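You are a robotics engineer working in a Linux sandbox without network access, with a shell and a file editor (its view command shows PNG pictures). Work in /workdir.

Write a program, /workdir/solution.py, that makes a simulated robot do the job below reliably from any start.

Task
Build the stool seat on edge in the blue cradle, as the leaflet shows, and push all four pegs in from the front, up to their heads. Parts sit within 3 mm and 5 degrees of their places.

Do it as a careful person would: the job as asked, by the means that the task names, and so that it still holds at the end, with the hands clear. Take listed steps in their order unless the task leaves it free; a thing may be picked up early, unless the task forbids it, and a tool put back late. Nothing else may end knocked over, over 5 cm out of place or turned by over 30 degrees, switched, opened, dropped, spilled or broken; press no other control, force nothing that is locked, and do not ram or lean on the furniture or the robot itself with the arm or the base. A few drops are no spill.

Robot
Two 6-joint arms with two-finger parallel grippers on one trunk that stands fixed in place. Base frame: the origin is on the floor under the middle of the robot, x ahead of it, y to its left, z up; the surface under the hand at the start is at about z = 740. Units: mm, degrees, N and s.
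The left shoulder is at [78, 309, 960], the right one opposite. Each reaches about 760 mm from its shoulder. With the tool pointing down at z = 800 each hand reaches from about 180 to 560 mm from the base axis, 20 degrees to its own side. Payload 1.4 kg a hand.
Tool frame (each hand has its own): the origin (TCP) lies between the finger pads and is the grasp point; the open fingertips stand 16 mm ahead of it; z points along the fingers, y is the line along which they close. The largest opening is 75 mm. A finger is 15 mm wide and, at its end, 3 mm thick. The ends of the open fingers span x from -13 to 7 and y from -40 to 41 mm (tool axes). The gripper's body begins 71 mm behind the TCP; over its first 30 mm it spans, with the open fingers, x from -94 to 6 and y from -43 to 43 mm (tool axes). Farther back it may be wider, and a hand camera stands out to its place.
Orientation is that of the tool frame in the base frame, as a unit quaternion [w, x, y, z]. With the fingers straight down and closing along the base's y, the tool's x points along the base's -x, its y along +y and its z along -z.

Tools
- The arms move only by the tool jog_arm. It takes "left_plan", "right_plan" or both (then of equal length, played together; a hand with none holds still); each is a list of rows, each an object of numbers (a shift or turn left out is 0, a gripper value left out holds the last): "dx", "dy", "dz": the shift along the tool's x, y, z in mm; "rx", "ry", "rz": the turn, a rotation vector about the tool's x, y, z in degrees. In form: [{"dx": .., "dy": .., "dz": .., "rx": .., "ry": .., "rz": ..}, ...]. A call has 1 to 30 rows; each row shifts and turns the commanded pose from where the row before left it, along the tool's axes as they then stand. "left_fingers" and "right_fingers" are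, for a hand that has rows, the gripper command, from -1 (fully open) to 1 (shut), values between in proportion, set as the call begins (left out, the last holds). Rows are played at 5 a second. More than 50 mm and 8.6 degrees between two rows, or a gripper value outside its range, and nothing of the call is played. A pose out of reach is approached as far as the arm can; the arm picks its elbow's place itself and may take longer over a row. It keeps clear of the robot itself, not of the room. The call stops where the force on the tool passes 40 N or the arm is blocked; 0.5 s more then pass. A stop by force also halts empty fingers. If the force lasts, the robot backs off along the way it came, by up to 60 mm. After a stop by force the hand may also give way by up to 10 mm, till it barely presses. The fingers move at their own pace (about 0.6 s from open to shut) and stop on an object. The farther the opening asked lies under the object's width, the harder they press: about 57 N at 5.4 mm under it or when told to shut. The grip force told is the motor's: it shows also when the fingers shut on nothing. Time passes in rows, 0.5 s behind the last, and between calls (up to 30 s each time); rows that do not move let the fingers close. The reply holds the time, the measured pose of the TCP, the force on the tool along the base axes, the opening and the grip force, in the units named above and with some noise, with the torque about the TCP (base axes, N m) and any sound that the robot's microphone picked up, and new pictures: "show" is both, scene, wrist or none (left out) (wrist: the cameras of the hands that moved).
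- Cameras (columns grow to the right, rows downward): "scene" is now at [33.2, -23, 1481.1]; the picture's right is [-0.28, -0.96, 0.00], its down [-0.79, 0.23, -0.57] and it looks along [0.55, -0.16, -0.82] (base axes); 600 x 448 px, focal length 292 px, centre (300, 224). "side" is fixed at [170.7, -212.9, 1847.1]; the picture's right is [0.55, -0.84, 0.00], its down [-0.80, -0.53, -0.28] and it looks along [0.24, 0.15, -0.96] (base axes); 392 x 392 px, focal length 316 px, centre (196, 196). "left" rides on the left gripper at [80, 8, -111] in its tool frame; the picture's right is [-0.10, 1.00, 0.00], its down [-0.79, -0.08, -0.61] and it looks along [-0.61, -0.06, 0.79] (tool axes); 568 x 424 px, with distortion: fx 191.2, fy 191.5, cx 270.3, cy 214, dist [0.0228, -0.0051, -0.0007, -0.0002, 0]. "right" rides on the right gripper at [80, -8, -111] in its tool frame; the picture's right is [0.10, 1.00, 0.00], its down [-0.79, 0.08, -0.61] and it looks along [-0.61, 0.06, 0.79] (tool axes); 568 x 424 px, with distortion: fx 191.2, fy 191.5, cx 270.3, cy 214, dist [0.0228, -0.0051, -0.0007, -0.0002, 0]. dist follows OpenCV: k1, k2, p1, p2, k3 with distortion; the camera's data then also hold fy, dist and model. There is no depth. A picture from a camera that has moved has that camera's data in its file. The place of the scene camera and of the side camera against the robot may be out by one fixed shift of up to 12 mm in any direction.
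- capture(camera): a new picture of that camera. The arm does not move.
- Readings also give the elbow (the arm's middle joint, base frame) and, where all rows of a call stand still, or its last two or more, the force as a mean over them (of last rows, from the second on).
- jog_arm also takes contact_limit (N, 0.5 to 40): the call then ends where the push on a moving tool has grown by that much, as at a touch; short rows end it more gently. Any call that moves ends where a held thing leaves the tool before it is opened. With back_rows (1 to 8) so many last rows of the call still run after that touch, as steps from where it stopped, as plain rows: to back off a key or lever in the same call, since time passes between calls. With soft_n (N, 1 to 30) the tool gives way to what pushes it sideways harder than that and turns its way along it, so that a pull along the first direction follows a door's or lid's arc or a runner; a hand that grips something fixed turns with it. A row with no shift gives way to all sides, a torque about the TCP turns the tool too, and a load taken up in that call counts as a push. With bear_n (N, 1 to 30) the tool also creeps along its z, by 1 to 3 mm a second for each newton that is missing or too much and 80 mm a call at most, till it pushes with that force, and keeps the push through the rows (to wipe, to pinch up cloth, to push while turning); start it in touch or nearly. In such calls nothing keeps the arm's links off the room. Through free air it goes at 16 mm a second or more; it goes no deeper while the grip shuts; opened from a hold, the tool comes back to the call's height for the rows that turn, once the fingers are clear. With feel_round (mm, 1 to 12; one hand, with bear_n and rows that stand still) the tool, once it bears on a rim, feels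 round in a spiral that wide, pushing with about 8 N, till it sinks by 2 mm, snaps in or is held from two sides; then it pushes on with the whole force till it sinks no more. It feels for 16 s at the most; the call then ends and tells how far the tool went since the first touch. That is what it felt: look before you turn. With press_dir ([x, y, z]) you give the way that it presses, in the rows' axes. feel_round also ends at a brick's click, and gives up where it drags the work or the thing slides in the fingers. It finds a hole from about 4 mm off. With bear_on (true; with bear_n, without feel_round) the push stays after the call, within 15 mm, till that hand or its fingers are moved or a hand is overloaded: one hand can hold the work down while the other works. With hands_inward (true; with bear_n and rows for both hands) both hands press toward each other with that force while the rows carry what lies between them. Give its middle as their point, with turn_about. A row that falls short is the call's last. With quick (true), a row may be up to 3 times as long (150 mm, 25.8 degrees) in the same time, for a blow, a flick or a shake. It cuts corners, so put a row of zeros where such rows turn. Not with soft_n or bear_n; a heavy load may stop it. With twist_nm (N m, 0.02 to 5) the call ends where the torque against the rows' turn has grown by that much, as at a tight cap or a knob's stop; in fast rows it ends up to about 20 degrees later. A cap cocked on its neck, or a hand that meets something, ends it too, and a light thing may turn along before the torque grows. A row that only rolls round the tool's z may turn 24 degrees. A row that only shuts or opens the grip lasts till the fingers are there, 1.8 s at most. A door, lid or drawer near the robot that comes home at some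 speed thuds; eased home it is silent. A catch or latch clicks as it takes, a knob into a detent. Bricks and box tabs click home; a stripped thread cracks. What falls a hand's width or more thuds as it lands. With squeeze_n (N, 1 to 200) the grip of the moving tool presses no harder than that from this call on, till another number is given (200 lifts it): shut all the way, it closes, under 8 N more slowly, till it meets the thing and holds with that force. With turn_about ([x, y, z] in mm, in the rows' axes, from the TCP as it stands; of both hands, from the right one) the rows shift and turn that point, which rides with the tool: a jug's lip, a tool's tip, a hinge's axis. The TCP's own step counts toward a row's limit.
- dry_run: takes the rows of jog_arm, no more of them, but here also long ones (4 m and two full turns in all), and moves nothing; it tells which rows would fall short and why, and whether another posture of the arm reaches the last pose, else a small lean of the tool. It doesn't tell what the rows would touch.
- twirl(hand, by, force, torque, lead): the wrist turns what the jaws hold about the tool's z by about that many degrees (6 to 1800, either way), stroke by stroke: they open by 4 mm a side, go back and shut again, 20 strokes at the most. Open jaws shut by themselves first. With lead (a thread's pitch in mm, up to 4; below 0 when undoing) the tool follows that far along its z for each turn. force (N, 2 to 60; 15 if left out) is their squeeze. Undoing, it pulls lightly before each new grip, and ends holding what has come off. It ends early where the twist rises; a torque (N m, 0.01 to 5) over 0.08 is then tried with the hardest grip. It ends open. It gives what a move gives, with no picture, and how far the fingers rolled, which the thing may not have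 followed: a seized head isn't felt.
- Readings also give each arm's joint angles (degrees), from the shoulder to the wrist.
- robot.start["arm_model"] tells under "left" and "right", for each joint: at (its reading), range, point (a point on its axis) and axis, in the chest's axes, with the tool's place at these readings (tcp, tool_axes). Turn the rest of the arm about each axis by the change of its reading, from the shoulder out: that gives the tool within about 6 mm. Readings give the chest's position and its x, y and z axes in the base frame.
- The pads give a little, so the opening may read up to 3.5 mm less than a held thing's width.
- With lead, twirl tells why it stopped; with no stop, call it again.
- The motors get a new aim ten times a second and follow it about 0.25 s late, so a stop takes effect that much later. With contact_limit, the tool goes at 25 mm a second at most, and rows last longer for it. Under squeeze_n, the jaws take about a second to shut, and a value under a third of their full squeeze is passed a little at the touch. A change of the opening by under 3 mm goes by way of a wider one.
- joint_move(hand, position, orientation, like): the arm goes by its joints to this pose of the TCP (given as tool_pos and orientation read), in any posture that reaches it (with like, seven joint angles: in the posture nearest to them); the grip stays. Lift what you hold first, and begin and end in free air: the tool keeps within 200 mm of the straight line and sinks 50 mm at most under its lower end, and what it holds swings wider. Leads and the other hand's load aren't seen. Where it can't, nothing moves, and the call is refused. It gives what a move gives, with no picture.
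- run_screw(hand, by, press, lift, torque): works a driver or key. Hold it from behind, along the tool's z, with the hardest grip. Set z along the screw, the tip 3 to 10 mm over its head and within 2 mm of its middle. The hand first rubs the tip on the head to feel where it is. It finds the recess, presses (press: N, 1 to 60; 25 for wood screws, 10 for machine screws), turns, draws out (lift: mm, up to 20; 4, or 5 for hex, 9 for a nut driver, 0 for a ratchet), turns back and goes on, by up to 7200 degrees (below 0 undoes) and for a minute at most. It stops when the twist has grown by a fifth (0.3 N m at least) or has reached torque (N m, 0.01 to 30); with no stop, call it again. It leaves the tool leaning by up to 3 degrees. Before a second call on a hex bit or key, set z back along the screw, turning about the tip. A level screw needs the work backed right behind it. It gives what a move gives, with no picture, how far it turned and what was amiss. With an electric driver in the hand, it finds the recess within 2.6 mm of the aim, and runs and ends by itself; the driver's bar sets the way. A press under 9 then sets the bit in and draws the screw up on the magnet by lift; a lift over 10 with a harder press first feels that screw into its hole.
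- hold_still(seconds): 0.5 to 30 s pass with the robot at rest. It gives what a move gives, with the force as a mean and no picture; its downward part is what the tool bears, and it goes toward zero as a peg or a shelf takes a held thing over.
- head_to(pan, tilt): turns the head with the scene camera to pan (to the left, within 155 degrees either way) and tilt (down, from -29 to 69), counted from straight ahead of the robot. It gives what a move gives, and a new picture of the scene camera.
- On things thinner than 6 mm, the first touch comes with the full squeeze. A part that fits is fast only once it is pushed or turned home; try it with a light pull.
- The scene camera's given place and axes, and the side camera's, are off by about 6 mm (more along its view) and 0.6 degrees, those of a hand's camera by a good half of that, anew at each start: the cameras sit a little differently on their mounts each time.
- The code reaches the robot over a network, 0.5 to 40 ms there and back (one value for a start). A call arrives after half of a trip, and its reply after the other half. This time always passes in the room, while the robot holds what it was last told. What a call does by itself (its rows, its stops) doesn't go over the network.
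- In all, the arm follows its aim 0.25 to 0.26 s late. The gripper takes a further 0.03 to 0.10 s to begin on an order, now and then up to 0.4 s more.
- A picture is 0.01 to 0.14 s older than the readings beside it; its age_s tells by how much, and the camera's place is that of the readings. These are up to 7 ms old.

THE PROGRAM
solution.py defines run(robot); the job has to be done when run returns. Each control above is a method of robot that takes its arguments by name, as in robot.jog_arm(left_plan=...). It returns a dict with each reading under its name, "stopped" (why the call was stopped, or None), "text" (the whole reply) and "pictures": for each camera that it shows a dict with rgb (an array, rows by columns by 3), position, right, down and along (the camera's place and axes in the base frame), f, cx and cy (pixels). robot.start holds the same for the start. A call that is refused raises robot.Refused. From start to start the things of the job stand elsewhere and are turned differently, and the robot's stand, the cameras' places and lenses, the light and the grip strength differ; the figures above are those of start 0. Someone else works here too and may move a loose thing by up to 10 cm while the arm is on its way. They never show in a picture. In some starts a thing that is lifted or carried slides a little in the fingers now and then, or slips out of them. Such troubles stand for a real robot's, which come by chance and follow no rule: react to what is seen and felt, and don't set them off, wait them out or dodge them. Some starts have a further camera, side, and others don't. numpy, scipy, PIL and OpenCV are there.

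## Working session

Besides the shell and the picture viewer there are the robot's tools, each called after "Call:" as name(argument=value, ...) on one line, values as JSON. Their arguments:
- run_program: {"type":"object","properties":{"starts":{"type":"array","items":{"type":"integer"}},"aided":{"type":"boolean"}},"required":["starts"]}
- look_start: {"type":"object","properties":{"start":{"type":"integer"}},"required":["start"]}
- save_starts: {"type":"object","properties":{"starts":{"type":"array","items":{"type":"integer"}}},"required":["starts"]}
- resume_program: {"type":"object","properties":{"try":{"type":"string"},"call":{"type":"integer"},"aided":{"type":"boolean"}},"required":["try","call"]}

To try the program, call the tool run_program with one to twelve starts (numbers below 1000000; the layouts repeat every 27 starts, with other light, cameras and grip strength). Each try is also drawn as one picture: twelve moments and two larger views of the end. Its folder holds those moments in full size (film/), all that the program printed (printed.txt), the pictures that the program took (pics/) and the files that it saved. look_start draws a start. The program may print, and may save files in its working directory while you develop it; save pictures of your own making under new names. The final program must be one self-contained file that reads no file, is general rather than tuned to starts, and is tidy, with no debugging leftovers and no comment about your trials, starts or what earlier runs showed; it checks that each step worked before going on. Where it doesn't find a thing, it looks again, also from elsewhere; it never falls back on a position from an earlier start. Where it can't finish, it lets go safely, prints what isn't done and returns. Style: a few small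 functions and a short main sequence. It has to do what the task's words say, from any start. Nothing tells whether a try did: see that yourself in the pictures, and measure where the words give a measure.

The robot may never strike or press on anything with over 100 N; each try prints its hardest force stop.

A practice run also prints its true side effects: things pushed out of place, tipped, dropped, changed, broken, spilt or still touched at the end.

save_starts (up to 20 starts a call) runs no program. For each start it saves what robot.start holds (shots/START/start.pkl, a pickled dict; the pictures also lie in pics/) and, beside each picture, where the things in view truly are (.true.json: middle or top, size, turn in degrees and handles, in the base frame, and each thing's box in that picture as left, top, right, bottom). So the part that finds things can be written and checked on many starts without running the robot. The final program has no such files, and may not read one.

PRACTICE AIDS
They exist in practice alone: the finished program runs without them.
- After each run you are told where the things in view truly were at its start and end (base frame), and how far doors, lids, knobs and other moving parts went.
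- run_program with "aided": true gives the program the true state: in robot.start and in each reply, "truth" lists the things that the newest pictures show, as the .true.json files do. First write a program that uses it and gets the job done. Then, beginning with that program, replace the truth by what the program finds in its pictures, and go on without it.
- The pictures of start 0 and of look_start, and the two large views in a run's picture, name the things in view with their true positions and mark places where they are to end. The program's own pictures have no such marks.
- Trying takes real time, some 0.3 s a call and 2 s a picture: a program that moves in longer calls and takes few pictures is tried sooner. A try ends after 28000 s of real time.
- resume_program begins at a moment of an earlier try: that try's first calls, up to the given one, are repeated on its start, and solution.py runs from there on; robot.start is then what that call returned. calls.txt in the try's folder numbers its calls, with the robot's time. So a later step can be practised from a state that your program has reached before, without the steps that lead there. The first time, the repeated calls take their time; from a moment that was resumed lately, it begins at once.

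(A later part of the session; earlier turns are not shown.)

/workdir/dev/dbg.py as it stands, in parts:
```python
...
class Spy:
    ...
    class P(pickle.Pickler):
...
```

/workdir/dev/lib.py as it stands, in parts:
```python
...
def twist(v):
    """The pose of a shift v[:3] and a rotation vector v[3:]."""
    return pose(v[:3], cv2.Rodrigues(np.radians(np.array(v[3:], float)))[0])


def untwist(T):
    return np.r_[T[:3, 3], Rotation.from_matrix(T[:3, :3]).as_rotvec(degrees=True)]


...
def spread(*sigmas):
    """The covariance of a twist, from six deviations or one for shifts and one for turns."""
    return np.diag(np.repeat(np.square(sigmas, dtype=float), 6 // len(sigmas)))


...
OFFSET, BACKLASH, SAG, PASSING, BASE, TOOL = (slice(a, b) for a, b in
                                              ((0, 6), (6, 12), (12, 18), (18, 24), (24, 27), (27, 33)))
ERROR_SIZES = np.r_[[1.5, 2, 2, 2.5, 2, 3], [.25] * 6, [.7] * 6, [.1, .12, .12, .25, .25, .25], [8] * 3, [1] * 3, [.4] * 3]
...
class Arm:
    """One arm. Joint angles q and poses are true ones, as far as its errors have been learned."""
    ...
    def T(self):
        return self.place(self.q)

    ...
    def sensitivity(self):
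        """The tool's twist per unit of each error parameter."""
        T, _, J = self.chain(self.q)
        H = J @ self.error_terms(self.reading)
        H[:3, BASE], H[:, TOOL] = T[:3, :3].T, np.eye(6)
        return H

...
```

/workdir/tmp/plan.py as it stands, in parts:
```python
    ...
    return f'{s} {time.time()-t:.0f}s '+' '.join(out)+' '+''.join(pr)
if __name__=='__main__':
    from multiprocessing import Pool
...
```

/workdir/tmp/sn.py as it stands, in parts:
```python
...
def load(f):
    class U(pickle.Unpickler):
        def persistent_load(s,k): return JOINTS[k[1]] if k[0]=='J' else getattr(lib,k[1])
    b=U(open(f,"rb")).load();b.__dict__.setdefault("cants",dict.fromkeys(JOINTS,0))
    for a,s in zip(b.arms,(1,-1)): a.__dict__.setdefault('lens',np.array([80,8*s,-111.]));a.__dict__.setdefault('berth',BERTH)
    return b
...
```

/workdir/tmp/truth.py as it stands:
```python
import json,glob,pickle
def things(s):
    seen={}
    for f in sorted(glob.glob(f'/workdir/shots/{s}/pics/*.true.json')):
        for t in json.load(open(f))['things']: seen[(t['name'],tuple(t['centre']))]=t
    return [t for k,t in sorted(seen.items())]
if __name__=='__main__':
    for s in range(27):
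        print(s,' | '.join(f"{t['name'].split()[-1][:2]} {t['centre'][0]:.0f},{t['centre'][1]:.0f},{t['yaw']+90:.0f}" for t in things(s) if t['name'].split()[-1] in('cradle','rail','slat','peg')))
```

View /workdir/tmp/m.png

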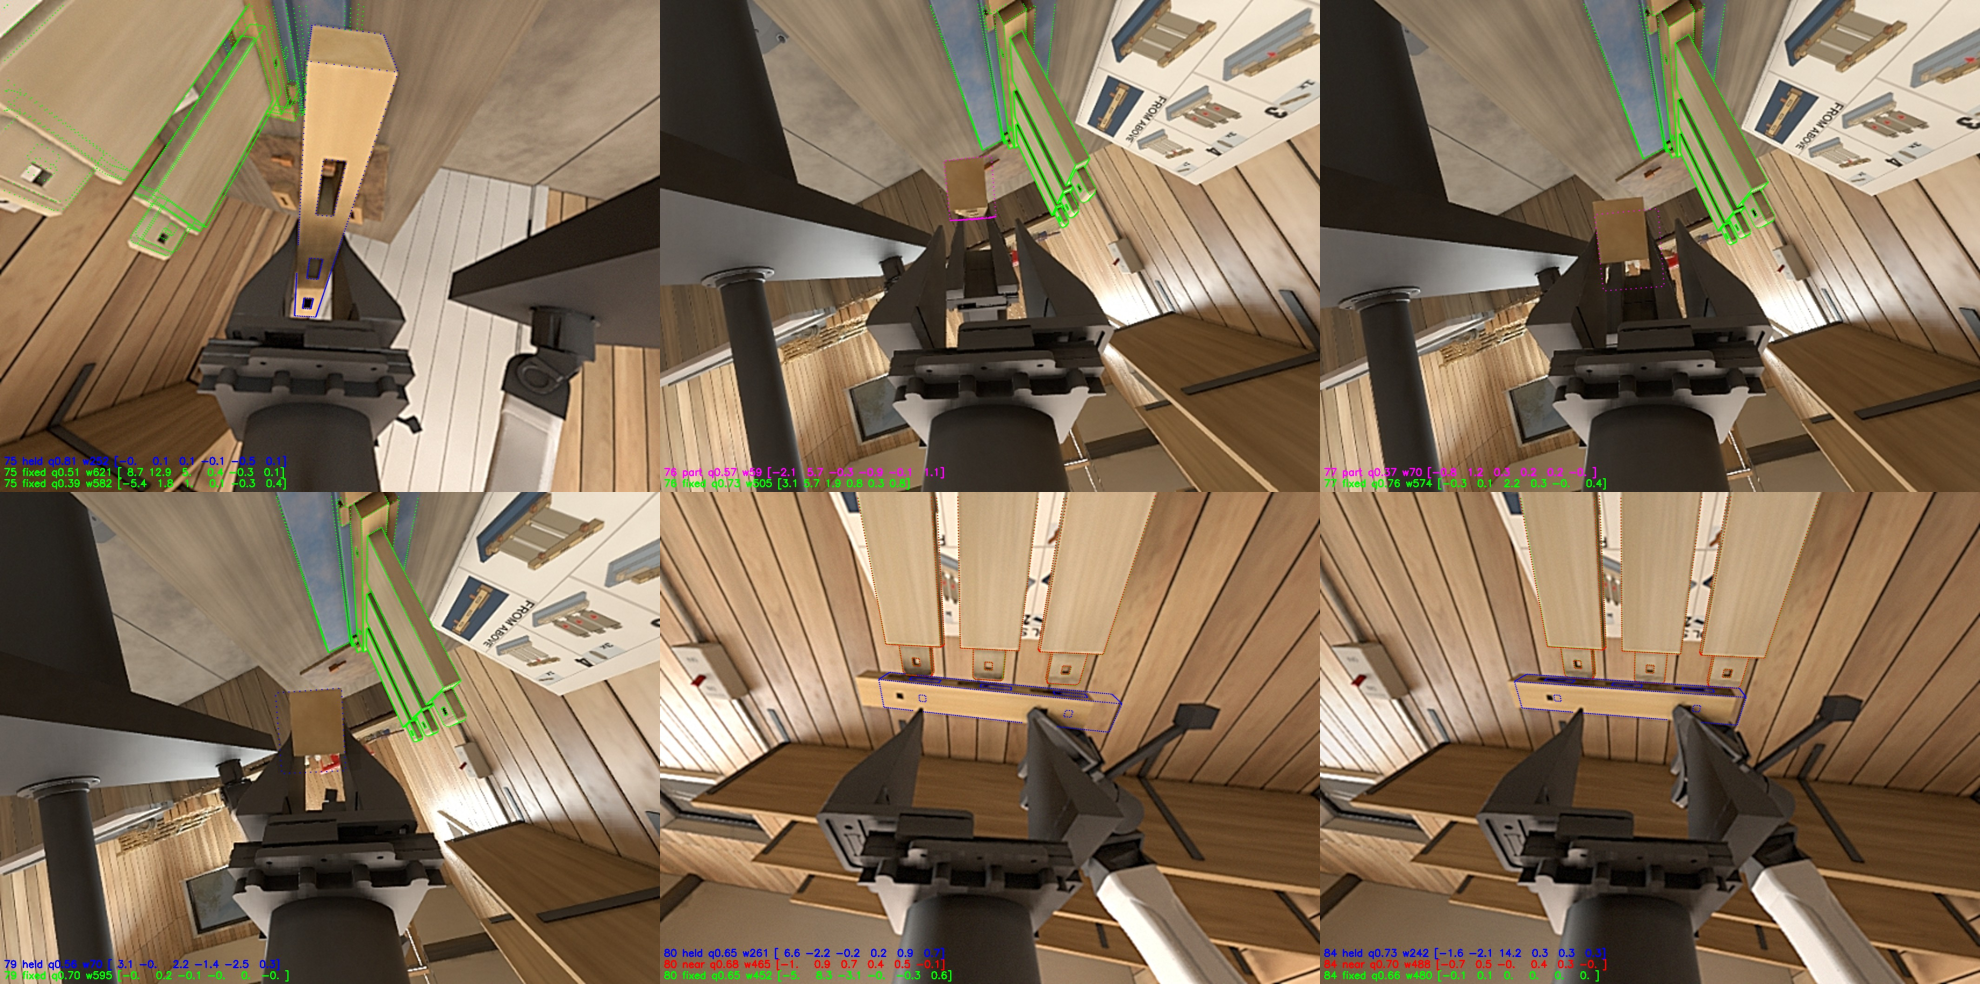

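```bash
cd /workdir; for r in 062_start141 062_start123 062_start246; do echo == $r; python3 - $r <<'E'
import pickle,numpy as np,sys
np.set_printoptions(suppress=True,precision=1,linewidth=200)
f=open(f'runs/{sys.argv[1]}/views.pkl','rb');L=[]
while True:
    try:x=pickle.load(f);x.pop('jpg',0);L.append(x)
    except EOFError:break
F=[x for x in L if x['what']=='fixed']
bad=[x for x in F if x['q']<.5 and x['w']>400]
print('bad',[(x['n'],x['arm'][0],round(x['q'],2)) for x in bad])
b=bad[0];P=[x for x in F if x['arm']==b['arm'] and x['n']<=b['n']+6]
k=[i for i,x in enumerate(P) if x is b][0]
for x in P[max(0,k-12):k+5]: print(x['n'],x['arm'][0],'L'*x['load'],f"q{x['q']:.2f} w{x['w']:.0f}",x['twist'],x['reading'].round(),x['side'].astype(int),np.sqrt(np.diag(x['cov'])))
E
done; cat tmp/tc.py
```

```text
== 062_start141
bad [(75, 'r', np.float64(0.39)), (110, 'r', np.float64(0.48)), (122, 'r', np.float64(0.47)), (132, 'r', np.float64(0.47)), (137, 'r', np.float64(0.46)), (140, 'r', np.float64(0.45)), (141, 'r', np.float64(0.44))]
58 r  q0.52 w587 [-0. -0. -0.  0.  0. -0.] [  1.  25. 114.   1.  65. -17.] [ 1  1  1 -1 -1  1] [0.1 0.1 0.2 0.  0.  0. ]
60 r  q0.53 w582 [-0. -0. -0.  0.  0. -0.] [  1.  25. 114.   1.  65. -17.] [ 1  1  1 -1 -1  1] [0.1 0.1 0.2 0.  0.  0. ]
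62 r  q0.51 w593 [-0.  0.  0. -0. -0.  0.] [  1.  25. 114.   1.  65. -16.] [ 1  1  1 -1 -1  1] [0.1 0.1 0.2 0.  0.  0. ]
64 r  q0.52 w604 [-0.  0.  0. -0.  0.  0.] [  1.  25. 114.   1.  65. -16.] [ 1  1  1 -1 -1  1] [0.1 0.1 0.1 0.  0.  0. ]
66 r  q0.53 w578 [ 0. -0. -0.  0.  0.  0.] [  1.  25. 114.   1.  65. -17.] [ 1  1  1 -1 -1  1] [0.1 0.1 0.1 0.  0.  0. ]
68 r  q0.53 w553 [ 0. -0.  0. -0. -0.  0.] [  1.  25. 114.   1.  65. -16.] [ 1  1  1 -1 -1  1] [0.1 0.1 0.1 0.  0.  0. ]
69 r  q0.57 w607 [-0. -0.  0. -0.  0.  0.] [  1.  25. 114.   1.  65. -16.] [ 1  1  1 -1 -1  1] [0.  0.1 0.1 0.  0.  0. ]
70 r  q0.57 w890 [ 1.2 -1.9  2.9 -0.3  0.3 -0.2] [ -3.  28.  96.  34.  85. -11.] [-1  1 -1  1  1  1] [0.2 0.1 0.3 0.1 0.  0. ]
71 r  q0.58 w766 [ 2.3 -0.7  1.4 -0.2  0.3  0.1] [ -2.  33. 101.  24.  85. -10.] [ 1  1  1 -1  1  1] [0.2 0.2 0.4 0.1 0.  0. ]
72 r  q0.59 w580 [ 2.8  0.3  0.3 -0.4  0.3 -0.2] [ -3.  39. 102.  17.  85. -11.] [ 1  1  1 -1  1  1] [0.2 0.2 0.4 0.1 0.1 0.1]
73 r  q0.58 w602 [ 0.1  0.6  0.3 -0.1 -0.1 -0.1] [ -2.  38. 104.  16.  85. -11.] [ 1  1  1 -1  1  1] [0.2 0.2 0.3 0.1 0.1 0.1]
74 r L q0.57 w749 [-0.4  0.2  0.3 -0.2 -0.1 -0.1] [ -2.  33. 101.  25.  85. -11.] [ 1 -1 -1  1  1  1] [0.2 0.2 0.4 0.1 0.1 0. ]
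75 r L q0.39 w582 [-5.4  1.8  1.   0.1 -0.3  0.4] [ 48.  18.  97.  22.  82. -34.] [ 1  1  1  1  1 -1] [0.2 0.2 0.1 0.1 0.1 0.1]
75 r L q0.51 w621 [ 8.7 12.9  5.   0.4 -0.3  0.1] [ 48.  18.  97.  22.  82. -34.] [ 1  1  1  1  1 -1] [0.2 0.1 0.1 0.  0.  0.1]
80 r  q0.65 w452 [-5.   8.3 -3.1 -0.  -0.3  0.6] [ 59.  11. 129. -42. 156.  16.] [-1  1  1 -1 -1 -1] [0.2 0.2 0.2 0.1 0.1 0.1]
81 r  q0.65 w465 [-0.1  0.1  0.1  0.1  0.  -0. ] [ 59.  11. 129. -42. 156.  16.] [-1  1  1 -1 -1 -1] [0.2 0.2 0.2 0.1 0.1 0. ]
== 062_start123
bad [(57, 'r', np.float64(0.48)), (85, 'r', np.float64(0.46)), (121, 'r', np.float64(0.5)), (159, 'r', np.float64(0.45))]
26 r  q0.75 w224 [ 0.1  0.  -0.2 -0.  -0.  -0. ] [ 31.  54.  62.  32.  51. -46.] [ 0 -1 -1  1  0  0] [0.3 0.1 0.4 0.1 0.1 0.1]
32 r  q0.70 w718 [0.8 0.5 0.2 0.4 0.3 0.3] [23. 46. 74. 21. 57. 40.] [ 1  1 -1 -1 -1  1] [0.1 0.1 0.1 0.1 0.  0. ]
34 r  q0.65 w710 [-0.   0.1 -0.1  0.1  0.   0. ] [23. 46. 74. 21. 57. 40.] [ 1  1 -1 -1 -1  1] [0.1 0.1 0.1 0.  0.  0. ]
36 r  q0.70 w721 [-0. -0. -0. -0.  0.  0.] [23. 46. 74. 21. 57. 40.] [ 1  1 -1 -1 -1  1] [0.1 0.1 0.1 0.  0.  0. ]
38 r  q0.69 w721 [-0. -0.  0.  0.  0.  0.] [23. 46. 74. 21. 57. 40.] [ 1  1 -1 -1 -1  1] [0.1 0.1 0.1 0.  0.  0. ]
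40 r  q0.68 w721 [ 0.  0.  0.  0. -0. -0.] [23. 46. 74. 21. 57. 40.] [ 1  1 -1 -1 -1  1] [0.1 0.1 0.1 0.  0.  0. ]
41 r  q0.69 w712 [ 0.  0. -0.  0. -0.  0.] [23. 46. 74. 21. 57. 40.] [ 1  1 -1 -1 -1  1] [0.1 0.1 0.1 0.  0.  0. ]
48 r  q0.62 w478 [-4.6 -0.2 -2.1 -0.2 -0.2  0.3] [ 22.  22. 123. -20.  37. -19.] [ 1  1  1 -1 -1  1] [0.2 0.2 0.2 0.1 0.  0.1]
50 r  q0.62 w466 [-0.1 -0.  -0.  -0.  -0.   0. ] [ 22.  22. 123. -20.  37. -19.] [ 1  1  1 -1 -1  1] [0.1 0.2 0.1 0.1 0.  0.1]
52 r  q0.57 w464 [-0. -0. -0.  0.  0. -0.] [ 22.  22. 123. -20.  37. -19.] [ 1  1  1 -1 -1  1] [0.1 0.1 0.1 0.  0.  0.1]
54 r  q0.57 w459 [-0. -0. -0.  0.  0.  0.] [ 22.  22. 123. -20.  37. -19.] [ 1  1  1 -1 -1  1] [0.1 0.1 0.1 0.  0.  0. ]
56 r  q0.59 w451 [ 0. -0. -0. -0. -0. -0.] [ 22.  22. 123. -21.  37. -19.] [ 1  1  1 -1 -1  1] [0.1 0.1 0.1 0.  0.  0. ]
57 r  q0.48 w486 [-0. -0. -0.  0. -0. -0.] [ 22.  22. 123. -21.  37. -19.] [ 1  1  1 -1 -1  1] [0.1 0.1 0.1 0.  0.  0. ]
63 r  q0.60 w466 [ 0.5  1.  -0.2 -0.3 -0.3  0.3] [ 11.  23. 112.  17.  34. -55.] [ 1  1  1 -1 -1 -1] [0.2 0.2 0.3 0.1 0.1 0.1]
== 062_start246
bad [(30, 'r', np.float64(0.44)), (236, 'r', np.float64(0.46)), (261, 'r', np.float64(0.4)), (262, 'r', np.float64(0.41))]
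14 r L q0.78 w237 [ 0.3  1.8 -0.3  1.1  0.  -0.3] [ -8.  17. 125.  26.  75. -53.] [ 1  1  1 -1  1 -1] [0.3 0.1 0.2 0.1 0.1 0.1]
15 r L q0.81 w200 [ 0.6  0.  -0.  -0.1  0.2 -0.1] [ -8.  18. 127.  23.  76. -52.] [ 1  1  1 -1  1  1] [0.2 0.1 0.1 0.1 0.1 0.1]
15 r L q0.81 w200 [-0. -0.  0. -0.  0.  0.] [ -8.  18. 127.  23.  76. -52.] [ 1  1  1 -1  1  1] [0.2 0.1 0.1 0.1 0.1 0.1]
16 r L q0.71 w242 [ 2.   2.1  0.7 -0.3  0.5 -0.1] [ -9.  20. 126.  22.  74. -53.] [-1  1 -1 -1 -1 -1] [0.2 0.1 0.1 0.1 0.1 0.1]
16 r L q0.72 w243 [ 0. -0.  0. -0.  0.  0.] [ -9.  20. 126.  22.  74. -53.] [-1  1 -1 -1 -1 -1] [0.2 0.1 0.1 0.1 0.1 0.1]
17 r L q0.75 w243 [-0.3 -0.6 -0.4  0.1  0.1 -0.1] [ -9.  20. 127.  21.  74. -53.] [-1  1  1 -1 -1 -1] [0.2 0.1 0.1 0.1 0.1 0. ]
17 r L q0.76 w243 [-0.1 -0.   0.1 -0.   0.   0. ] [ -9.  20. 127.  21.  74. -53.] [-1  1  1 -1 -1 -1] [0.2 0.1 0.1 0.1 0.1 0. ]
18 r  q0.68 w338 [-1.9  0.1 -2.7  0.4 -0.2 -0.2] [ -9.  13. 123.  32.  74. -53.] [ 0 -1 -1  1  0  0] [0.3 0.1 0.2 0.1 0.1 0.1]
18 r  q0.69 w329 [ 0.2  0.2 -0.1  0.1 -0.  -0. ] [ -9.  13. 123.  32.  74. -53.] [ 0 -1 -1  1  0  0] [0.3 0.1 0.2 0.1 0.1 0.1]
24 r  q0.69 w874 [-2.6 -0.6  0.7 -0.4  0.6  0.2] [-27.  15. 122.  23.  78.  19.] [ 1  1  1 -1 -1  1] [0.  0.1 0.1 0.1 0.  0. ]
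26 r  q0.66 w862 [-0.1 -0.1 -0.  -0.  -0.  -0. ] [-27.  15. 122.  23.  78.  19.] [ 1  1  1 -1 -1  1] [0.  0.1 0.1 0.  0.  0. ]
28 r  q0.68 w871 [-0.2 -0.   0.2 -0.   0.   0. ] [-27.  15. 122.  23.  78.  19.] [ 1  1  1 -1 -1  1] [0.  0.1 0.1 0.  0.  0. ]
30 r  q0.44 w868 [ 0.   0.  -0.1  0.  -0.  -0. ] [-26.  15. 122.  23.  78.  19.] [ 1  1  1 -1 -1  1] [0.  0.  0.1 0.  0.  0. ]
30 r  q0.61 w870 [-0.9  0.4  2.1  0.   0.7  0.1] [-26.  15. 122.  23.  78.  19.] [ 1  1  1 -1 -1  1] [0.  0.  0.1 0.  0.  0. ]
32 r  q0.50 w851 [ 0.2 -0.  -0.2  0.  -0.  -0. ] [-26.  15. 122.  23.  78.  19.] [ 1  1  1 -1 -1  1] [0.  0.1 0.1 0.  0.  0. ]
33 r  q0.69 w849 [ 0.1 -0.1 -0.  -0.  -0.  -0. ] [-26.  15. 122.  23.  78.  19.] [ 1  1  1 -1 -1  1] [0.  0.  0.1 0.  0.  0. ]
import pickle,sys,numpy as np
f=open(f'runs/{sys.argv[1]}/views.pkl','rb');last=None
while True:
    try:r=pickle.load(f)
    except EOFError:break
    for n,c,y,ti in r['truth'] or []:
        if sys.argv[2] in n and (last is None or np.abs(np.array(c)-last).max()>=1): print(r['n'],r.get('arm','-')[0],n,c,y);last=np.array(c)
```

```bash
cd /workdir; export OMP_NUM_THREADS=1 OPENBLAS_NUM_THREADS=1; cat dev/fake.py | head -40; cat > tmp/cal_get.py <<'E'
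import pickle,numpy as np,glob,sys
out={}
for r in sorted(glob.glob('runs/056_*')+glob.glob('runs/061_*')+glob.glob('runs/062_*')):
    f=open(r+'/views.pkl','rb');L=[]
    while True:
        try:x=pickle.load(f)
        except EOFError:break
        if x['what']=='fixed' and 'arm' in x: L.append({k:x[k] for k in ('n','arm','T','mount','twist','cov','q','w','reading','side','load')}|dict(nb=len(x['bodies']),cr=x['bodies'][0][1]))
    out[r[5:]]=L
pickle.dump(out,open('tmp/cal.pkl','wb'));print(sum(map(len,out.values())))
E
python3 tmp/cal_get.py
```

```text
import sys,pickle,time; sys.path[:0]=['/workdir/dev','/workdir/tmp']
from lib import *
from truth import things
np.set_printoptions(suppress=True,precision=1,linewidth=200)
CR={8:(507,-20),9:(557,-70),10:(557,-70),11:(507,30),15:(507,80),16:(507,-70),17:(507,-20),18:(507,-20),19:(507,-70),21:(507,80),22:(507,30),26:(507,80)}
def true_parts(s):
    out=[];cr=None
    for t in things(s):
        k=t['name'].split()[-1];T=shift(*t['centre'])@turn(z=t['yaw']+90)
        if k=='cradle': cr=shift(0,0,-30)@T
        if k=='rail': out.append(Part(RAIL,T@turn(y=90*(t['tilt']>45))))
        if k=='slat': out.append(Part(SLAT,T))
        if k=='peg': out.append(Part(PEG,T))
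    return Part(CRADLE,cr if cr is not None else shift(*CR[s],740)),out
def fake(s):
    class R: start=pickle.load(open(f'/workdir/shots/{s}/start.pkl','rb'))
    b=Bench(R);b.cradle,b.loose=true_parts(s);b.sockets=[Part(SOCKET,p.T) for p in b.loose if p.shape is SLAT]
    return b
6791
```

```bash
cd /workdir; export OMP_NUM_THREADS=1 OPENBLAS_NUM_THREADS=1; cat > tmp/cal.py <<'E'
import sys;sys.path[:0]=['/workdir/dev','/workdir/tmp']
import lib
from fake import *
np.set_printoptions(suppress=True,precision=2,linewidth=200)
D=pickle.load(open('/workdir/tmp/cal.pkl','rb'))
class R: start=pickle.load(open('/workdir/shots/0/start.pkl','rb'))
A0={n:Arm(R,n) for n in('left','right')}
import copy
SEQ=[]
for run,L in D.items():
    for name in('left','right'):
        a=A0[name];S=[];cr0=None;seen=set()
        for x in L:
            if x['arm']!=name or x['n'] in seen: continue
            seen.add(x['n'])
            cr0=x['cr'] if cr0 is None else cr0
            Tp=x['T']@inv(x['mount']);Tm=Tp@inv(twist(x['twist']))
            if x['nb']>=1 and np.abs(x['cr']-cr0).max()>15: break
            Tm=cr0@inv(x['cr'])@Tm
            S.append(dict(n=x['n'],T=Tm,cov=x['cov'],q=x['q'],w=x['w'],reading=x['reading'],side=x['side'],load=x['load'],tw=x['twist']))
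        SEQ.append((run,name,S))
def replay(sizes=ERROR_SIZES,floor=(0.01,.003),drift=.02,verbose=False,some=slice(None),same=False):
    out=[]
    for run,name,S in SEQ[some]:
        a=copy.copy(A0[name]);a.errors=np.zeros(33);a.cov=np.diag(sizes**2);last=None;k=0
        for s in S:
            travel=0 if last is None else np.abs(s['reading']-last).max()
            if travel>.15:
                share=min(1,.15+travel/20);keep=np.ones(33);keep[PASSING]=1-share
                a.errors*=keep;a.cov=a.cov*keep*keep[:,None]+np.diag((1-keep**2)*sizes**2);a.cov[OFFSET,OFFSET]+=drift*share**2*np.eye(6)
            a.reading,a.side=s['reading'],s['side'];last=s['reading']
            if s['w']<120 or s['q']<.56: continue
            H=a.sensitivity();P=H@a.cov@H.T;v=untwist(inv(a.T)@s['T'])
            Rm=s['cov']+spread(*floor)
            if travel>10 and k>3 and s['w']>300 and s['q']>.6: out.append((norm(v[:3]),norm(v[3:]),v@solve(P+Rm,v),np.sqrt(np.trace(P[:3,:3])),np.linalg.slogdet(P+Rm)[1],run,name,s['n'],v))
            if same and travel<.15: continue
            k+=travel>10
            G=a.cov@H.T@inv(P+Rm);a.errors=a.errors+G@v;a.cov=a.cov-G@H@a.cov
    X=np.array([o[:5] for o in out])
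    print(len(X),'shift p50,90,99',np.percentile(X[:,0],[50,90,99]),'turn',np.percentile(X[:,1],[50,90,99]),'chi2',np.percentile(X[:,2],[50,90,99]),'sd',np.median(X[:,3]).round(2),'nll',(np.mean(X[:,2]+X[:,4])/2).round(2),flush=True)
    return out
if __name__=='__main__':
    o=replay()
    for x in sorted(o,key=lambda x:-x[0])[:25]: print(*np.round(x[:4],1),*x[5:])
    for fl in((.3,.1),(.6,.2),(1,.3)): print(fl,end=' ');replay(floor=fl)
    for d in(0.005,.06): print('drift',d,end=' ');replay(drift=d)
E
python3 tmp/cal.py
```

```text
361 shift p50,90,99 [ 7.19 17.36 46.37] turn [1.39 3.29 8.38] chi2 [  42.59  255.21 1593.81] sd 3.52 nll 70.74
104.9 23.9 7385.8 2.8 056_start111 right 43 [ 75.76  72.49  -3.5  -14.08   0.36  19.32]
66.8 7.9 3858.6 3.0 056_start111 right 89 [-18.93  59.6  -23.38  -2.98  -0.02   7.36]
59.8 7.5 1285.2 3.5 062_start139 right 79 [51.04 29.69  9.28 -2.77  5.44 -4.38]
46.4 11.5 2414.1 2.6 056_start138 right 44 [37.85 26.84 -0.41 -8.43  7.74  0.92]
46.3 4.8 767.0 3.8 056_start102 right 75 [-38.08   3.94  26.11  -1.82  -4.27  -1.36]
37.1 8.8 546.7 2.7 056_start138 right 150 [33.88 13.47 -6.68 -1.9   6.68  5.47]
33.6 6.1 1190.1 3.9 062_start141 left 76 [-10.91 -31.28  -5.83  -5.49   1.9   -1.92]
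33.4 12.1 829.7 2.8 056_start138 right 159 [-11.85  31.17  -1.51  -8.24  -2.45   8.47]
31.8 3.0 560.3 3.6 062_start130 right 76 [ 8.22 29.33 -9.14 -1.16  2.21 -1.7 ]
31.4 6.9 821.9 2.6 056_start138 right 60 [22.   22.42  0.73 -4.38  5.19 -0.91]
31.4 2.4 104.3 4.6 062_start141 left 22 [-28.08  13.02   5.03   0.38  -2.3   -0.51]
29.4 1.1 68.4 5.3 062_start145 left 24 [25.12 -7.71 13.25  1.06  0.25 -0.03]
29.4 6.0 256.3 3.3 056_start138 right 121 [29.05  3.49 -2.74 -2.18  5.47  1.  ]
27.9 3.3 334.1 3.4 062_start139 right 74 [-21.79  17.     3.84  -1.62  -2.23   1.72]
27.8 3.2 510.7 3.1 061_start116 right 64 [  1.7  -23.2  -15.13   1.15   2.07  -2.18]
27.1 0.6 608.4 3.7 056_start102 right 129 [ 7.8  25.22 -6.21  0.1   0.52  0.17]
25.7 1.6 447.3 4.0 056_start102 right 138 [ -5.45 -19.35  16.04   0.61  -0.48  -1.45]
24.7 4.8 516.1 3.9 062_start130 right 80 [ -1.4  -13.28  20.78   0.74   0.03  -4.72]
24.6 5.6 483.6 3.2 056_start138 right 126 [-18.11  15.98   4.4   -2.62  -4.71  -1.33]
23.6 7.7 684.5 3.4 056_start138 right 125 [ -5.39  18.91 -13.06  -5.64  -5.24  -0.87]
23.4 2.6 155.9 3.5 062_start134 right 148 [-22.91  -4.77   0.29  -0.32  -2.51  -0.4 ]
21.8 2.1 310.2 3.6 062_start145 left 83 [ -6.25 -20.51  -3.93  -2.14   0.19  -0.04]
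21.0 1.5 246.3 3.6 062_start145 left 192 [19.19 -7.55  3.83  1.21  0.94  0.21]
20.9 2.6 35.8 5.0 056_start117 right 11 [-13.28 -13.79  -8.52   0.96  -2.35  -0.42]
20.6 0.7 56.5 4.4 061_start109 left 24 [ 14.86 -11.     8.98   0.68   0.2   -0.14]
(0.3, 0.1) 361 shift p50,90,99 [ 5.73 12.26 21.14] turn [1.18 2.24 3.66] chi2 [ 25.11  89.78 304.67] sd 3.58 nll 19.74
(0.6, 0.2) 361 shift p50,90,99 [ 5.31 12.02 20.79] turn [1.19 2.13 3.61] chi2 [ 17.7   59.98 180.01] sd 3.67 nll 13.42
(1, 0.3) 361 shift p50,90,99 [ 5.15 11.57 19.33] turn [1.19 2.07 3.58] chi2 [ 12.19  38.12 108.4 ] sd 3.8 nll 9.49
drift 0.005 361 shift p50,90,99 [ 6.58 16.01 40.07] turn [1.33 3.19 8.49] chi2 [  57.39  355.64 1934.16] sd 2.78 nll 81.28
drift 0.06 361 shift p50,90,99 [ 7.77 19.   54.6 ] turn [ 1.48  3.84 11.2 ] chi2 [  29.98  233.18 1349.83] sd 4.73 nll 66.04
```

```bash
cd /workdir; ls; wc -l src/*; ls runs | tail -5
```

```text
dev
pics
runs
shots
solution.py
src
src_v1
src_v10
src_v11
src_v2
src_v3
src_v4
src_v5
src_v6
src_v7
src_v8
src_v9
src_v9cant
start0
tmp
   71 src/a_geometry.py
   96 src/b_shapes.py
  174 src/c_tracker.py
  307 src/d_arm.py
  211 src/e_bench.py
  138 src/f_finding.py
  160 src/g_grasps.py
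  286 src/h_steps.py
  270 src/i_joining.py
 1713 total
062_start141
062_start144
062_start145
062_start219
062_start246
```

```bash
cd /workdir; cat src/a_* src/b_* src/c_*
```

```text
"""Builds the stool seat on edge in the cradle: rail, three slats, top rail, four pegs.

Every part is found and tracked by fitting the edges of its model to the camera pictures. The
arms are soft and their readings inexact, so each arm is calibrated on the cradle as it works,
and every part is lined up by sight before it is pushed home. Units: mm, degrees, N.
"""
import contextlib
import functools
import itertools

import cv2
import numpy as np
from numpy.linalg import inv, norm, solve
from scipy.ndimage import gaussian_filter
from scipy.spatial import ConvexHull, cKDTree
from scipy.spatial.transform import Rotation

RNG = np.random.default_rng(0)
EYE = np.eye(4)
UP = np.array([0., 0., 1.])
SIDES = (-1, 1)


class Setback(Exception):
    """A step did not work out; the job goes on from what the cameras then show."""


# ---------------------------------------------------------------- poses

def pose(position=(0, 0, 0), axes=EYE[:3, :3]):
    T = np.eye(4)
    T[:3, :3], T[:3, 3] = axes, position
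    return T


def twist(v):
    """The pose of a shift v[:3] and a rotation vector v[3:]."""
    return pose(v[:3], cv2.Rodrigues(np.radians(np.array(v[3:], float)))[0])


def untwist(T):
    return np.r_[T[:3, 3], Rotation.from_matrix(T[:3, :3]).as_rotvec(degrees=True)]


def shift(x=0, y=0, z=0):
    return pose((x, y, z))


def turn(x=0, y=0, z=0):
    return twist((0, 0, 0, x, y, z))


def apply(T, points):
    return np.asarray(points, float) @ T[:3, :3].T + T[:3, 3]


def adjoint(T):
    """Turns small twists in the frame T into twists in the frame that T is given in."""
    A = np.zeros((6, 6))
    A[:3, :3] = A[3:, 3:] = T[:3, :3]
    A[:3, 3:] = np.radians(np.cross(T[:3, 3], T[:3, :3].T).T)
    return A


def spread(*sigmas):
    """The covariance of a twist, from six deviations or one for shifts and one for turns."""
    return np.diag(np.repeat(np.square(sigmas, dtype=float), 6 // len(sigmas)))


def box(x0, x1, y0, y1, z0, z1):
    return list(itertools.product((x0, x1), (y0, y1), (z0, z1)))


# ---------------------------------------------------------------- models of the things

class Shape:
    """Convex solids and flat marks, with points sampled along their edges."""

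    def __init__(self, solids, marks=(), spacing=2.5):
        solids = [np.array(corners, float) for corners in solids]
        self.bounds = [(v.min(0), v.max(0)) for v in solids]
        self.hulls, edges = [], []
        for v in solids:
            planes = ConvexHull(v).equations
            planes = planes[np.unique(planes.round(4) + 0., axis=0, return_index=True)[1]]
            on = np.abs(v @ planes[:, :3].T + planes[:, 3]) < 1e-3
            self.hulls.append(planes)
            edges += [(v[i], v[j], planes[on[i] & on[j]]) for i in range(len(v)) for j in range(i)
                      if (on[i] & on[j]).sum() == 2]
        for line, normal in marks:
            line, plane = np.array(line, float), np.r_[normal, -np.dot(normal, line[0])]
            edges += [(a, b, np.array([plane, plane])) for a, b in zip(line, line[1:])]
        samples = [(a + (b - a) * (k + .5) / n, (b - a) / n, faces, number)
                   for number, (a, b, faces) in enumerate(edges)
                   for n in [int(norm(b - a) / spacing)] for k in range(n)]
        self.points, self.steps, self.faces, self.edge = map(np.array, zip(*samples))
        self.size = norm(self.points, axis=1).max()
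        bend = (self.faces[:, 0, :3] * self.faces[:, 1, :3]).sum(1)
        self.blunt = (bend > .5) & (bend < .9999)

    @property
    def core(self):
        """Some points well inside the main solid."""
        low, high = self.bounds[0]
        return (low + high) / 2 + (high - low) * np.array(list(itertools.product((-.3, .3), (-.4, -.15, .15, .4), (-.3, .3))))

    def holds(self, points):
        return np.any([(points @ planes[:, :3].T + planes[:, 3] < 0).all(1) for planes in self.hulls], 0)

    def hides(self, eye, points):
        """Which of the points the solids hide from the eye."""
        result = np.zeros(len(points), bool)
        for planes in self.hulls:
            rate = (points - eye) @ planes[:, :3].T + 1e-9
            t = -(planes[:, :3] @ eye + planes[:, 3] + .3) / rate
            result |= np.where(rate < 0, t, 0).max(1) < np.where(rate > 0, t, 1).min(1).clip(None, 1)
        return result


def opening(axis, level, centre, half):
    """The rim of a rectangular hole in the face that lies at that level along the axis."""
    rim = np.array([(-1, -1), (1, -1), (1, 1), (-1, 1), (-1, -1)]) * half + centre
    return np.insert(rim.astype(float), axis, level, axis=1), np.sign(level) * np.eye(3)[axis]


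def tapered(axis, *sections):
    """The corners of a bar along the axis; a section is its level and two half widths."""
    return [np.insert(np.array([a * u, b * v], float), axis, level)
            for level, u, v in sections for a in SIDES for b in SIDES]


def cradle_solids():
    solids = [box(-70.3, 66.8, -140, 140, 3.4, 20.1), box(-23.8, 28.3, -135, 135, 20.1, 33.2)]
    for s in SIDES:
        solids.append([(x, s * y, z) for y in (40.4, 110.8) for x, z in
                       ((12.9, 33.2), (23.2, 33.2), (23.2, 60), (15.9, 60), (12.9, 57))])
        solids.append([(x, s * y, z) for x in (-19.6, 19.8) for y, z in
                       ((116.2, 33.2), (133.6, 33.2), (133.6, 50), (120.3, 50), (116.2, 47))])
        solids.append([(x, s * y, z) for y in (98.4, 114.7) for x, z in
                       ((-13, 33.2), (-23.1, 33.2), (-23.1, 41), (-15.1, 41), (-13, 39))])
    return solids


# In the cradle's axes: x from the front to the back, y along the rails, z up.
PITCH = 72
CRADLE = Shape(cradle_solids(), spacing=3)
RAIL = Shape([box(-12, 12, -115, 115, -15, 15)],
             [opening(2, 15 * s, (0, y), (4.25, 15.25)) for s in SIDES for y in (-PITCH, 0, PITCH)]
             + [opening(0, 12 * s, (y, 0), (3.4, 3.4)) for s in SIDES for y in (-PITCH, PITCH)], 2)
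SLAT_SOLIDS = [box(-6.8, 6.8, -26.8, 26.8, -79.5, 79.5),
               *(tapered(2, (79.5 * s, 4, 15), (106 * s, 4, 15), (109 * s, 2.25, 13.25)) for s in SIDES)]
SLAT_HOLES = [opening(0, 4 * s, (0, z), (3.65, 3.65)) for s in SIDES for z in (-95, 95)]
SOCKET_SOLID = box(-21, 21, -32, 32, -110, -81)
SLAT, SOCKET = Shape(SLAT_SOLIDS, SLAT_HOLES, 1.5), Shape([SOCKET_SOLID])
STORED_SLAT = Shape([*SLAT_SOLIDS[::2], SOCKET_SOLID], SLAT_HOLES[1::2])
PEG = Shape([box(-22.5, -.7, -6.55, 6.55, -6.55, 6.55), tapered(0, (-.7, 3, 3), (19.5, 3, 3), (22.5, 1.5, 1.5))],
            spacing=1)
FLIPS = [EYE, turn(x=180), turn(y=180), turn(z=180)]
SYMMETRIES = {RAIL: FLIPS, SLAT: FLIPS, PEG: [turn(x=a) for a in (0, 90, 180, 270)]}

# In the tool's axes; a finger's y counts from its pad.
FINGER_OUTLINE = np.array([(-62, 3.7, -40), (-6.5, -.5, 14), (6.9, .2, 16), (4, 5.1, 13),
                           (4, 6.35, -2), (3, 13.2, -18), (2, 25.8, -45)])
FINGER_SECTIONS = np.array([(16, -12, 7, 3), (-2, -26, 6, 6.5), (-45, -66, 3, 26), (-68, -86, 2, 31)])
FINGERS = [Shape([[(x, s * y, z) for z, x0, x1, thick in FINGER_SECTIONS for x in (x0, x1) for y in (0, thick)]],
                 spacing=20) for s in SIDES]
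PALM = Shape([box(-94, 6, -45, 45, -101, -62), box(-76, -12, -32, 32, -170, -101)], spacing=20)


# ---------------------------------------------------------------- fitting models to pictures

def sharpened(image):
    """The picture, crisped up as far as it takes to give all cameras about the same sharpness."""
    def slopes(picture, blur):
        return np.hypot(*np.gradient(cv2.GaussianBlur(picture.mean(2), (0, 0), blur)))

    detail, broad, fine = image - cv2.GaussianBlur(image, (0, 0), 1.3), slopes(image, 2), slopes(image, .5)
    edges = (broad > np.percentile(broad, 95)) & (fine >= .9 * cv2.dilate(fine, np.ones((3, 3))))
    return (image + float(np.clip(2.4 * (2.8 - np.median(fine[edges] / broad[edges])), 0, 2.5)) * detail).clip(0)


class View:
    """A picture, its camera's pose T and the bodies that are known to block its sight."""

    def __init__(self, picture):
        self.image = sharpened(picture['rgb'].astype(np.float32) / 255)
        self.raw = picture['rgb']  #dbg
        axes = np.column_stack([picture[key] for key in ('right', 'down', 'along')])
        self.T = pose(picture['position'], Rotation.from_matrix(axes).as_matrix())
        self.focal = np.array([picture['f'], picture.get('fy', picture['f'])])
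        self.centre = np.array([picture['cx'], picture['cy']])
        self.distortion = picture.get('dist', [0] * 5)
        self.blockers, self.sightings = [], None

    def project(self, points):
        p = apply(inv(self.T), points)
        depth = np.maximum(p[..., 2], 1e-3)
        x, y = p[..., 0] / depth, p[..., 1] / depth
        k1, k2, p1, p2, k3 = self.distortion
        r = np.minimum(x * x + y * y, 4.5)
        g = 1 + r * (k1 + r * (k2 + r * k3))
        return np.stack([x * g + 2 * p1 * x * y + p2 * (r + 2 * x * x),
                         y * g + 2 * p2 * x * y + p1 * (r + 2 * y * y)], -1) * self.focal + self.centre

    def rays(self, pixels):
        flat = ((pixels - self.centre) / self.focal)[:, None]
        flat = cv2.undistortPoints(flat, np.eye(3), np.array(self.distortion, float))[:, 0]
        return np.c_[flat, np.ones(len(flat))] @ self.T[:3, :3].T

    def grain(self):
        """Per pixel a complex number: twice the direction of the edge there, and up to 1 for its clearness."""
        smooth = cv2.GaussianBlur(self.image, (0, 0), .7)
        down, right = np.gradient(smooth - .5 * smooth.mean(2, keepdims=True), axis=(0, 1))
        field = gaussian_filter(((down - 1j * right) ** 2).sum(2) / (smooth.mean(2) + .05) ** 2, .9)
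        return field / (np.abs(field) + .002)

    def tint(self):
        """Per pixel the logarithms of red over green, of green over blue, and of green."""
        return np.log(cv2.GaussianBlur(self.image, (0, 0), 1) + .002) @ [[1, 0, 0], [-1, 1, 1], [0, -1, 0]]

    def at(self, field, pixels):
        column, row = np.moveaxis(np.rint(pixels * self.frames(pixels)[..., None]).astype(int), -1, 0)
        return field[row, column]

    def frames(self, pixels):
        return ((pixels > 3) & (pixels < np.array(self.image.shape[1::-1]) - 4)).all(-1)


def hidden(eye, points, bodies):
    """Which of the points the bodies hide from the eye."""
    result = np.zeros(len(points), bool)
    for shape, T in bodies:
        back = inv(T)
        result[~result] = shape.hides(apply(back, eye), apply(back, points[~result]))
    return result


def outline(view, bodies, others):
    """The bodies' visible edge points, with their pixels, normals in the picture and weights."""
    eye, found = view.T[:3, 3], []
    for number, (shape, T) in enumerate(bodies):
        facing = shape.faces @ np.r_[apply(inv(T), eye), 1] > 0
        keep = facing.any(1) & ~(facing.all(1) & shape.blunt)
        found.append((apply(T, shape.points[keep]), shape.steps[keep] @ T[:3, :3].T, shape.edge[keep] + 1000 * number))
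    points, steps, edge = map(np.concatenate, zip(*found))
    seen = view.frames(view.project(points))
    seen[seen] = ~hidden(eye, points[seen], [*bodies, *others, *view.blockers])
    points, steps, edge = points[seen], steps[seen], edge[seen]
    pixels = view.project(points)
    along = view.project(points + steps / 2) - view.project(points - steps / 2)
    length = norm(along, axis=1) + 1e-9
    normals, weights = along[:, ::-1] * [-1, 1] / length[:, None], np.minimum(length / 3, 1.3)
    a, b = cKDTree(pixels).query_pairs(4, output_type='ndarray').T
    blurred = ((edge[a] != edge[b]) & (np.abs((normals[a] * normals[b]).sum(1)) > .8)
               & (np.abs(((pixels[a] - pixels[b]) * normals[a]).sum(1)) < 2.2))
    weights[np.r_[a[blurred], b[blurred]]] *= .25
    return points, pixels, normals, weights


def nearest_edges(view, pixels, normals, reach):
    """For each half-pixel offset along each normal: the nearest edge in the picture and its strength."""
    offsets = np.arange(-reach - 1.5, reach + 1.6, .5)
    profile = 0
    for aside in (-1.2, 0, 1.2):
        spots = (pixels + aside * normals[:, ::-1] * [-1, 1])[:, None] + offsets[:, None] * normals[:, None]
        profile += cv2.remap(view.image, spots.astype(np.float32), None, cv2.INTER_CUBIC,
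                             borderMode=cv2.BORDER_REPLICATE) / 3
    change = profile[:, 4:] - profile[:, :-4]
    slope = norm(change - .5 * change.mean(2, keepdims=True), axis=2)
    a, b, c, offsets = slope[:, :-2], slope[:, 1:-1], slope[:, 2:], offsets[3:-3]
    contrast = 14.3 * b / (profile[:, 3:-3].mean(2) + .05)
    peak = (b >= a) & (b > c) & (contrast > .3)
    place = np.where(peak, offsets + .25 * (a - c) / np.minimum(a - 2 * b + c, -1e-9), 1e3)
    strength = np.where(peak, contrast ** 2 / (contrast ** 2 + 1), 0)
    rows, index = np.arange(len(pixels))[:, None], np.arange(len(offsets))
    below = np.maximum.accumulate(np.where(peak, index, 0), 1)
    above = np.minimum.accumulate(np.where(peak, index, index[-1])[:, ::-1], 1)[:, ::-1]
    pull = [strength[rows, i] / (1 + (place[rows, i] - offsets) ** 2) for i in (below, above)]
    best = np.where(pull[0] > pull[1], below, above)
    return place[rows, best], strength[rows, best]


class Fit:
    """The motion that lays bodies on their edges in a view, given its covariance in some frame.

    move: that motion, in the world; twist and cov: the same in the frame, and what is left unsure;
    weight: how much edge should be visible; quality: the share of it that was found.
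    """

    def __init__(self, view, bodies, frame, cov, others=(), guesses=200, start=0):
        basis, u = np.linalg.cholesky(cov), np.zeros(6) + start
        self.quality, self.weight, information = 0, 0, np.eye(6)
        for count, scale in ((guesses, 1), (guesses // 5 + 1, .25), (1, 0), (1, 0)):
            move = frame @ twist(basis @ u) @ inv(frame)
            points, pixels, normals, weights = outline(view, [(s, move @ T) for s, T in bodies], others)
            if len(points) < 8:
                break
            self.weight = weights.sum()
            if count > 1 and len(points) > 400:
                some = RNG.choice(len(points), 400, replace=False)
                points, pixels, normals, weights = points[some], pixels[some], normals[some], weights[some]
            nudged = [view.project(points + .01 * (b[:3] + np.cross(np.radians(b[3:]), points)))
                      for b in (adjoint(shift(*(move @ frame)[:3, 3] - frame[:3, 3]) @ frame) @ basis).T]
            J = 100 * ((np.array(nudged) - pixels) * normals).sum(2).T
            tries = RNG.normal(size=(count, 6)) * scale * (np.arange(count) > 0)[:, None]
            reach = int(np.clip(4 + 2.5 * scale * np.percentile(norm(J, axis=1), 80), 4, 45))
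            u, self.quality, information = descend(u, tries, J, weights, *nearest_edges(view, pixels, normals, reach))
        self.twist, self.cov = basis @ u, basis @ inv(information) @ basis.T
        self.move = frame @ twist(self.twist) @ inv(frame)
        self.found = self.weight > 8 and self.quality > .5


class PartFit(Fit):
    """The fit of one small body, whose apparent size is a poor measure of its distance."""

    def __init__(self, view, shape, T, frame, cov, others, guesses=200):
        depth = np.r_[(view.T - T)[:3, 3] @ frame[:3, :3] * .8 / shape.size, 0, 0, 0]
        total = cov + np.outer(depth, depth)
        super().__init__(view, [(shape, T)], frame, total, others, guesses)
        self.raw = self.move @ T  #dbg
        gain = cov @ inv(total)
        self.twist, self.cov = gain @ self.twist, cov - gain @ (total - self.cov) @ gain.T
        self.T = frame @ twist(self.twist) @ inv(frame) @ T


def descend(u, tries, J, weights, place, strength):
    """Robust least squares from many starting points at once; gives the best of them."""
    rows, middle = np.arange(len(J)), place.shape[1] // 2
    JJ = (J[:, :, None] * J[:, None]).reshape(len(J), -1)
    for width in (4, 3, 2.5, 2, 1.5, 1.2, 1, .8, .8) if len(tries) > 1 else (.8, .7, .6, .6):
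        offsets = tries @ J.T
        i = np.clip(np.rint(2 * offsets) + middle, 0, 2 * middle).astype(int)
        miss = place[rows, i] - offsets
        match = weights * strength[rows, i] / (1 + (miss / width) ** 2)
        w = match / (width ** 2 + miss ** 2)
        information = (w @ JJ).reshape(-1, 6, 6) + np.eye(6)
        tries = tries + solve(information, ((w * miss) @ J - tries - u)[..., None])[..., 0]
    best = np.argmax(match.sum(1) - .5 * ((tries + u) ** 2).sum(1))
    return u + tries[best], match[best].sum() / weights.sum(), information[best]
```

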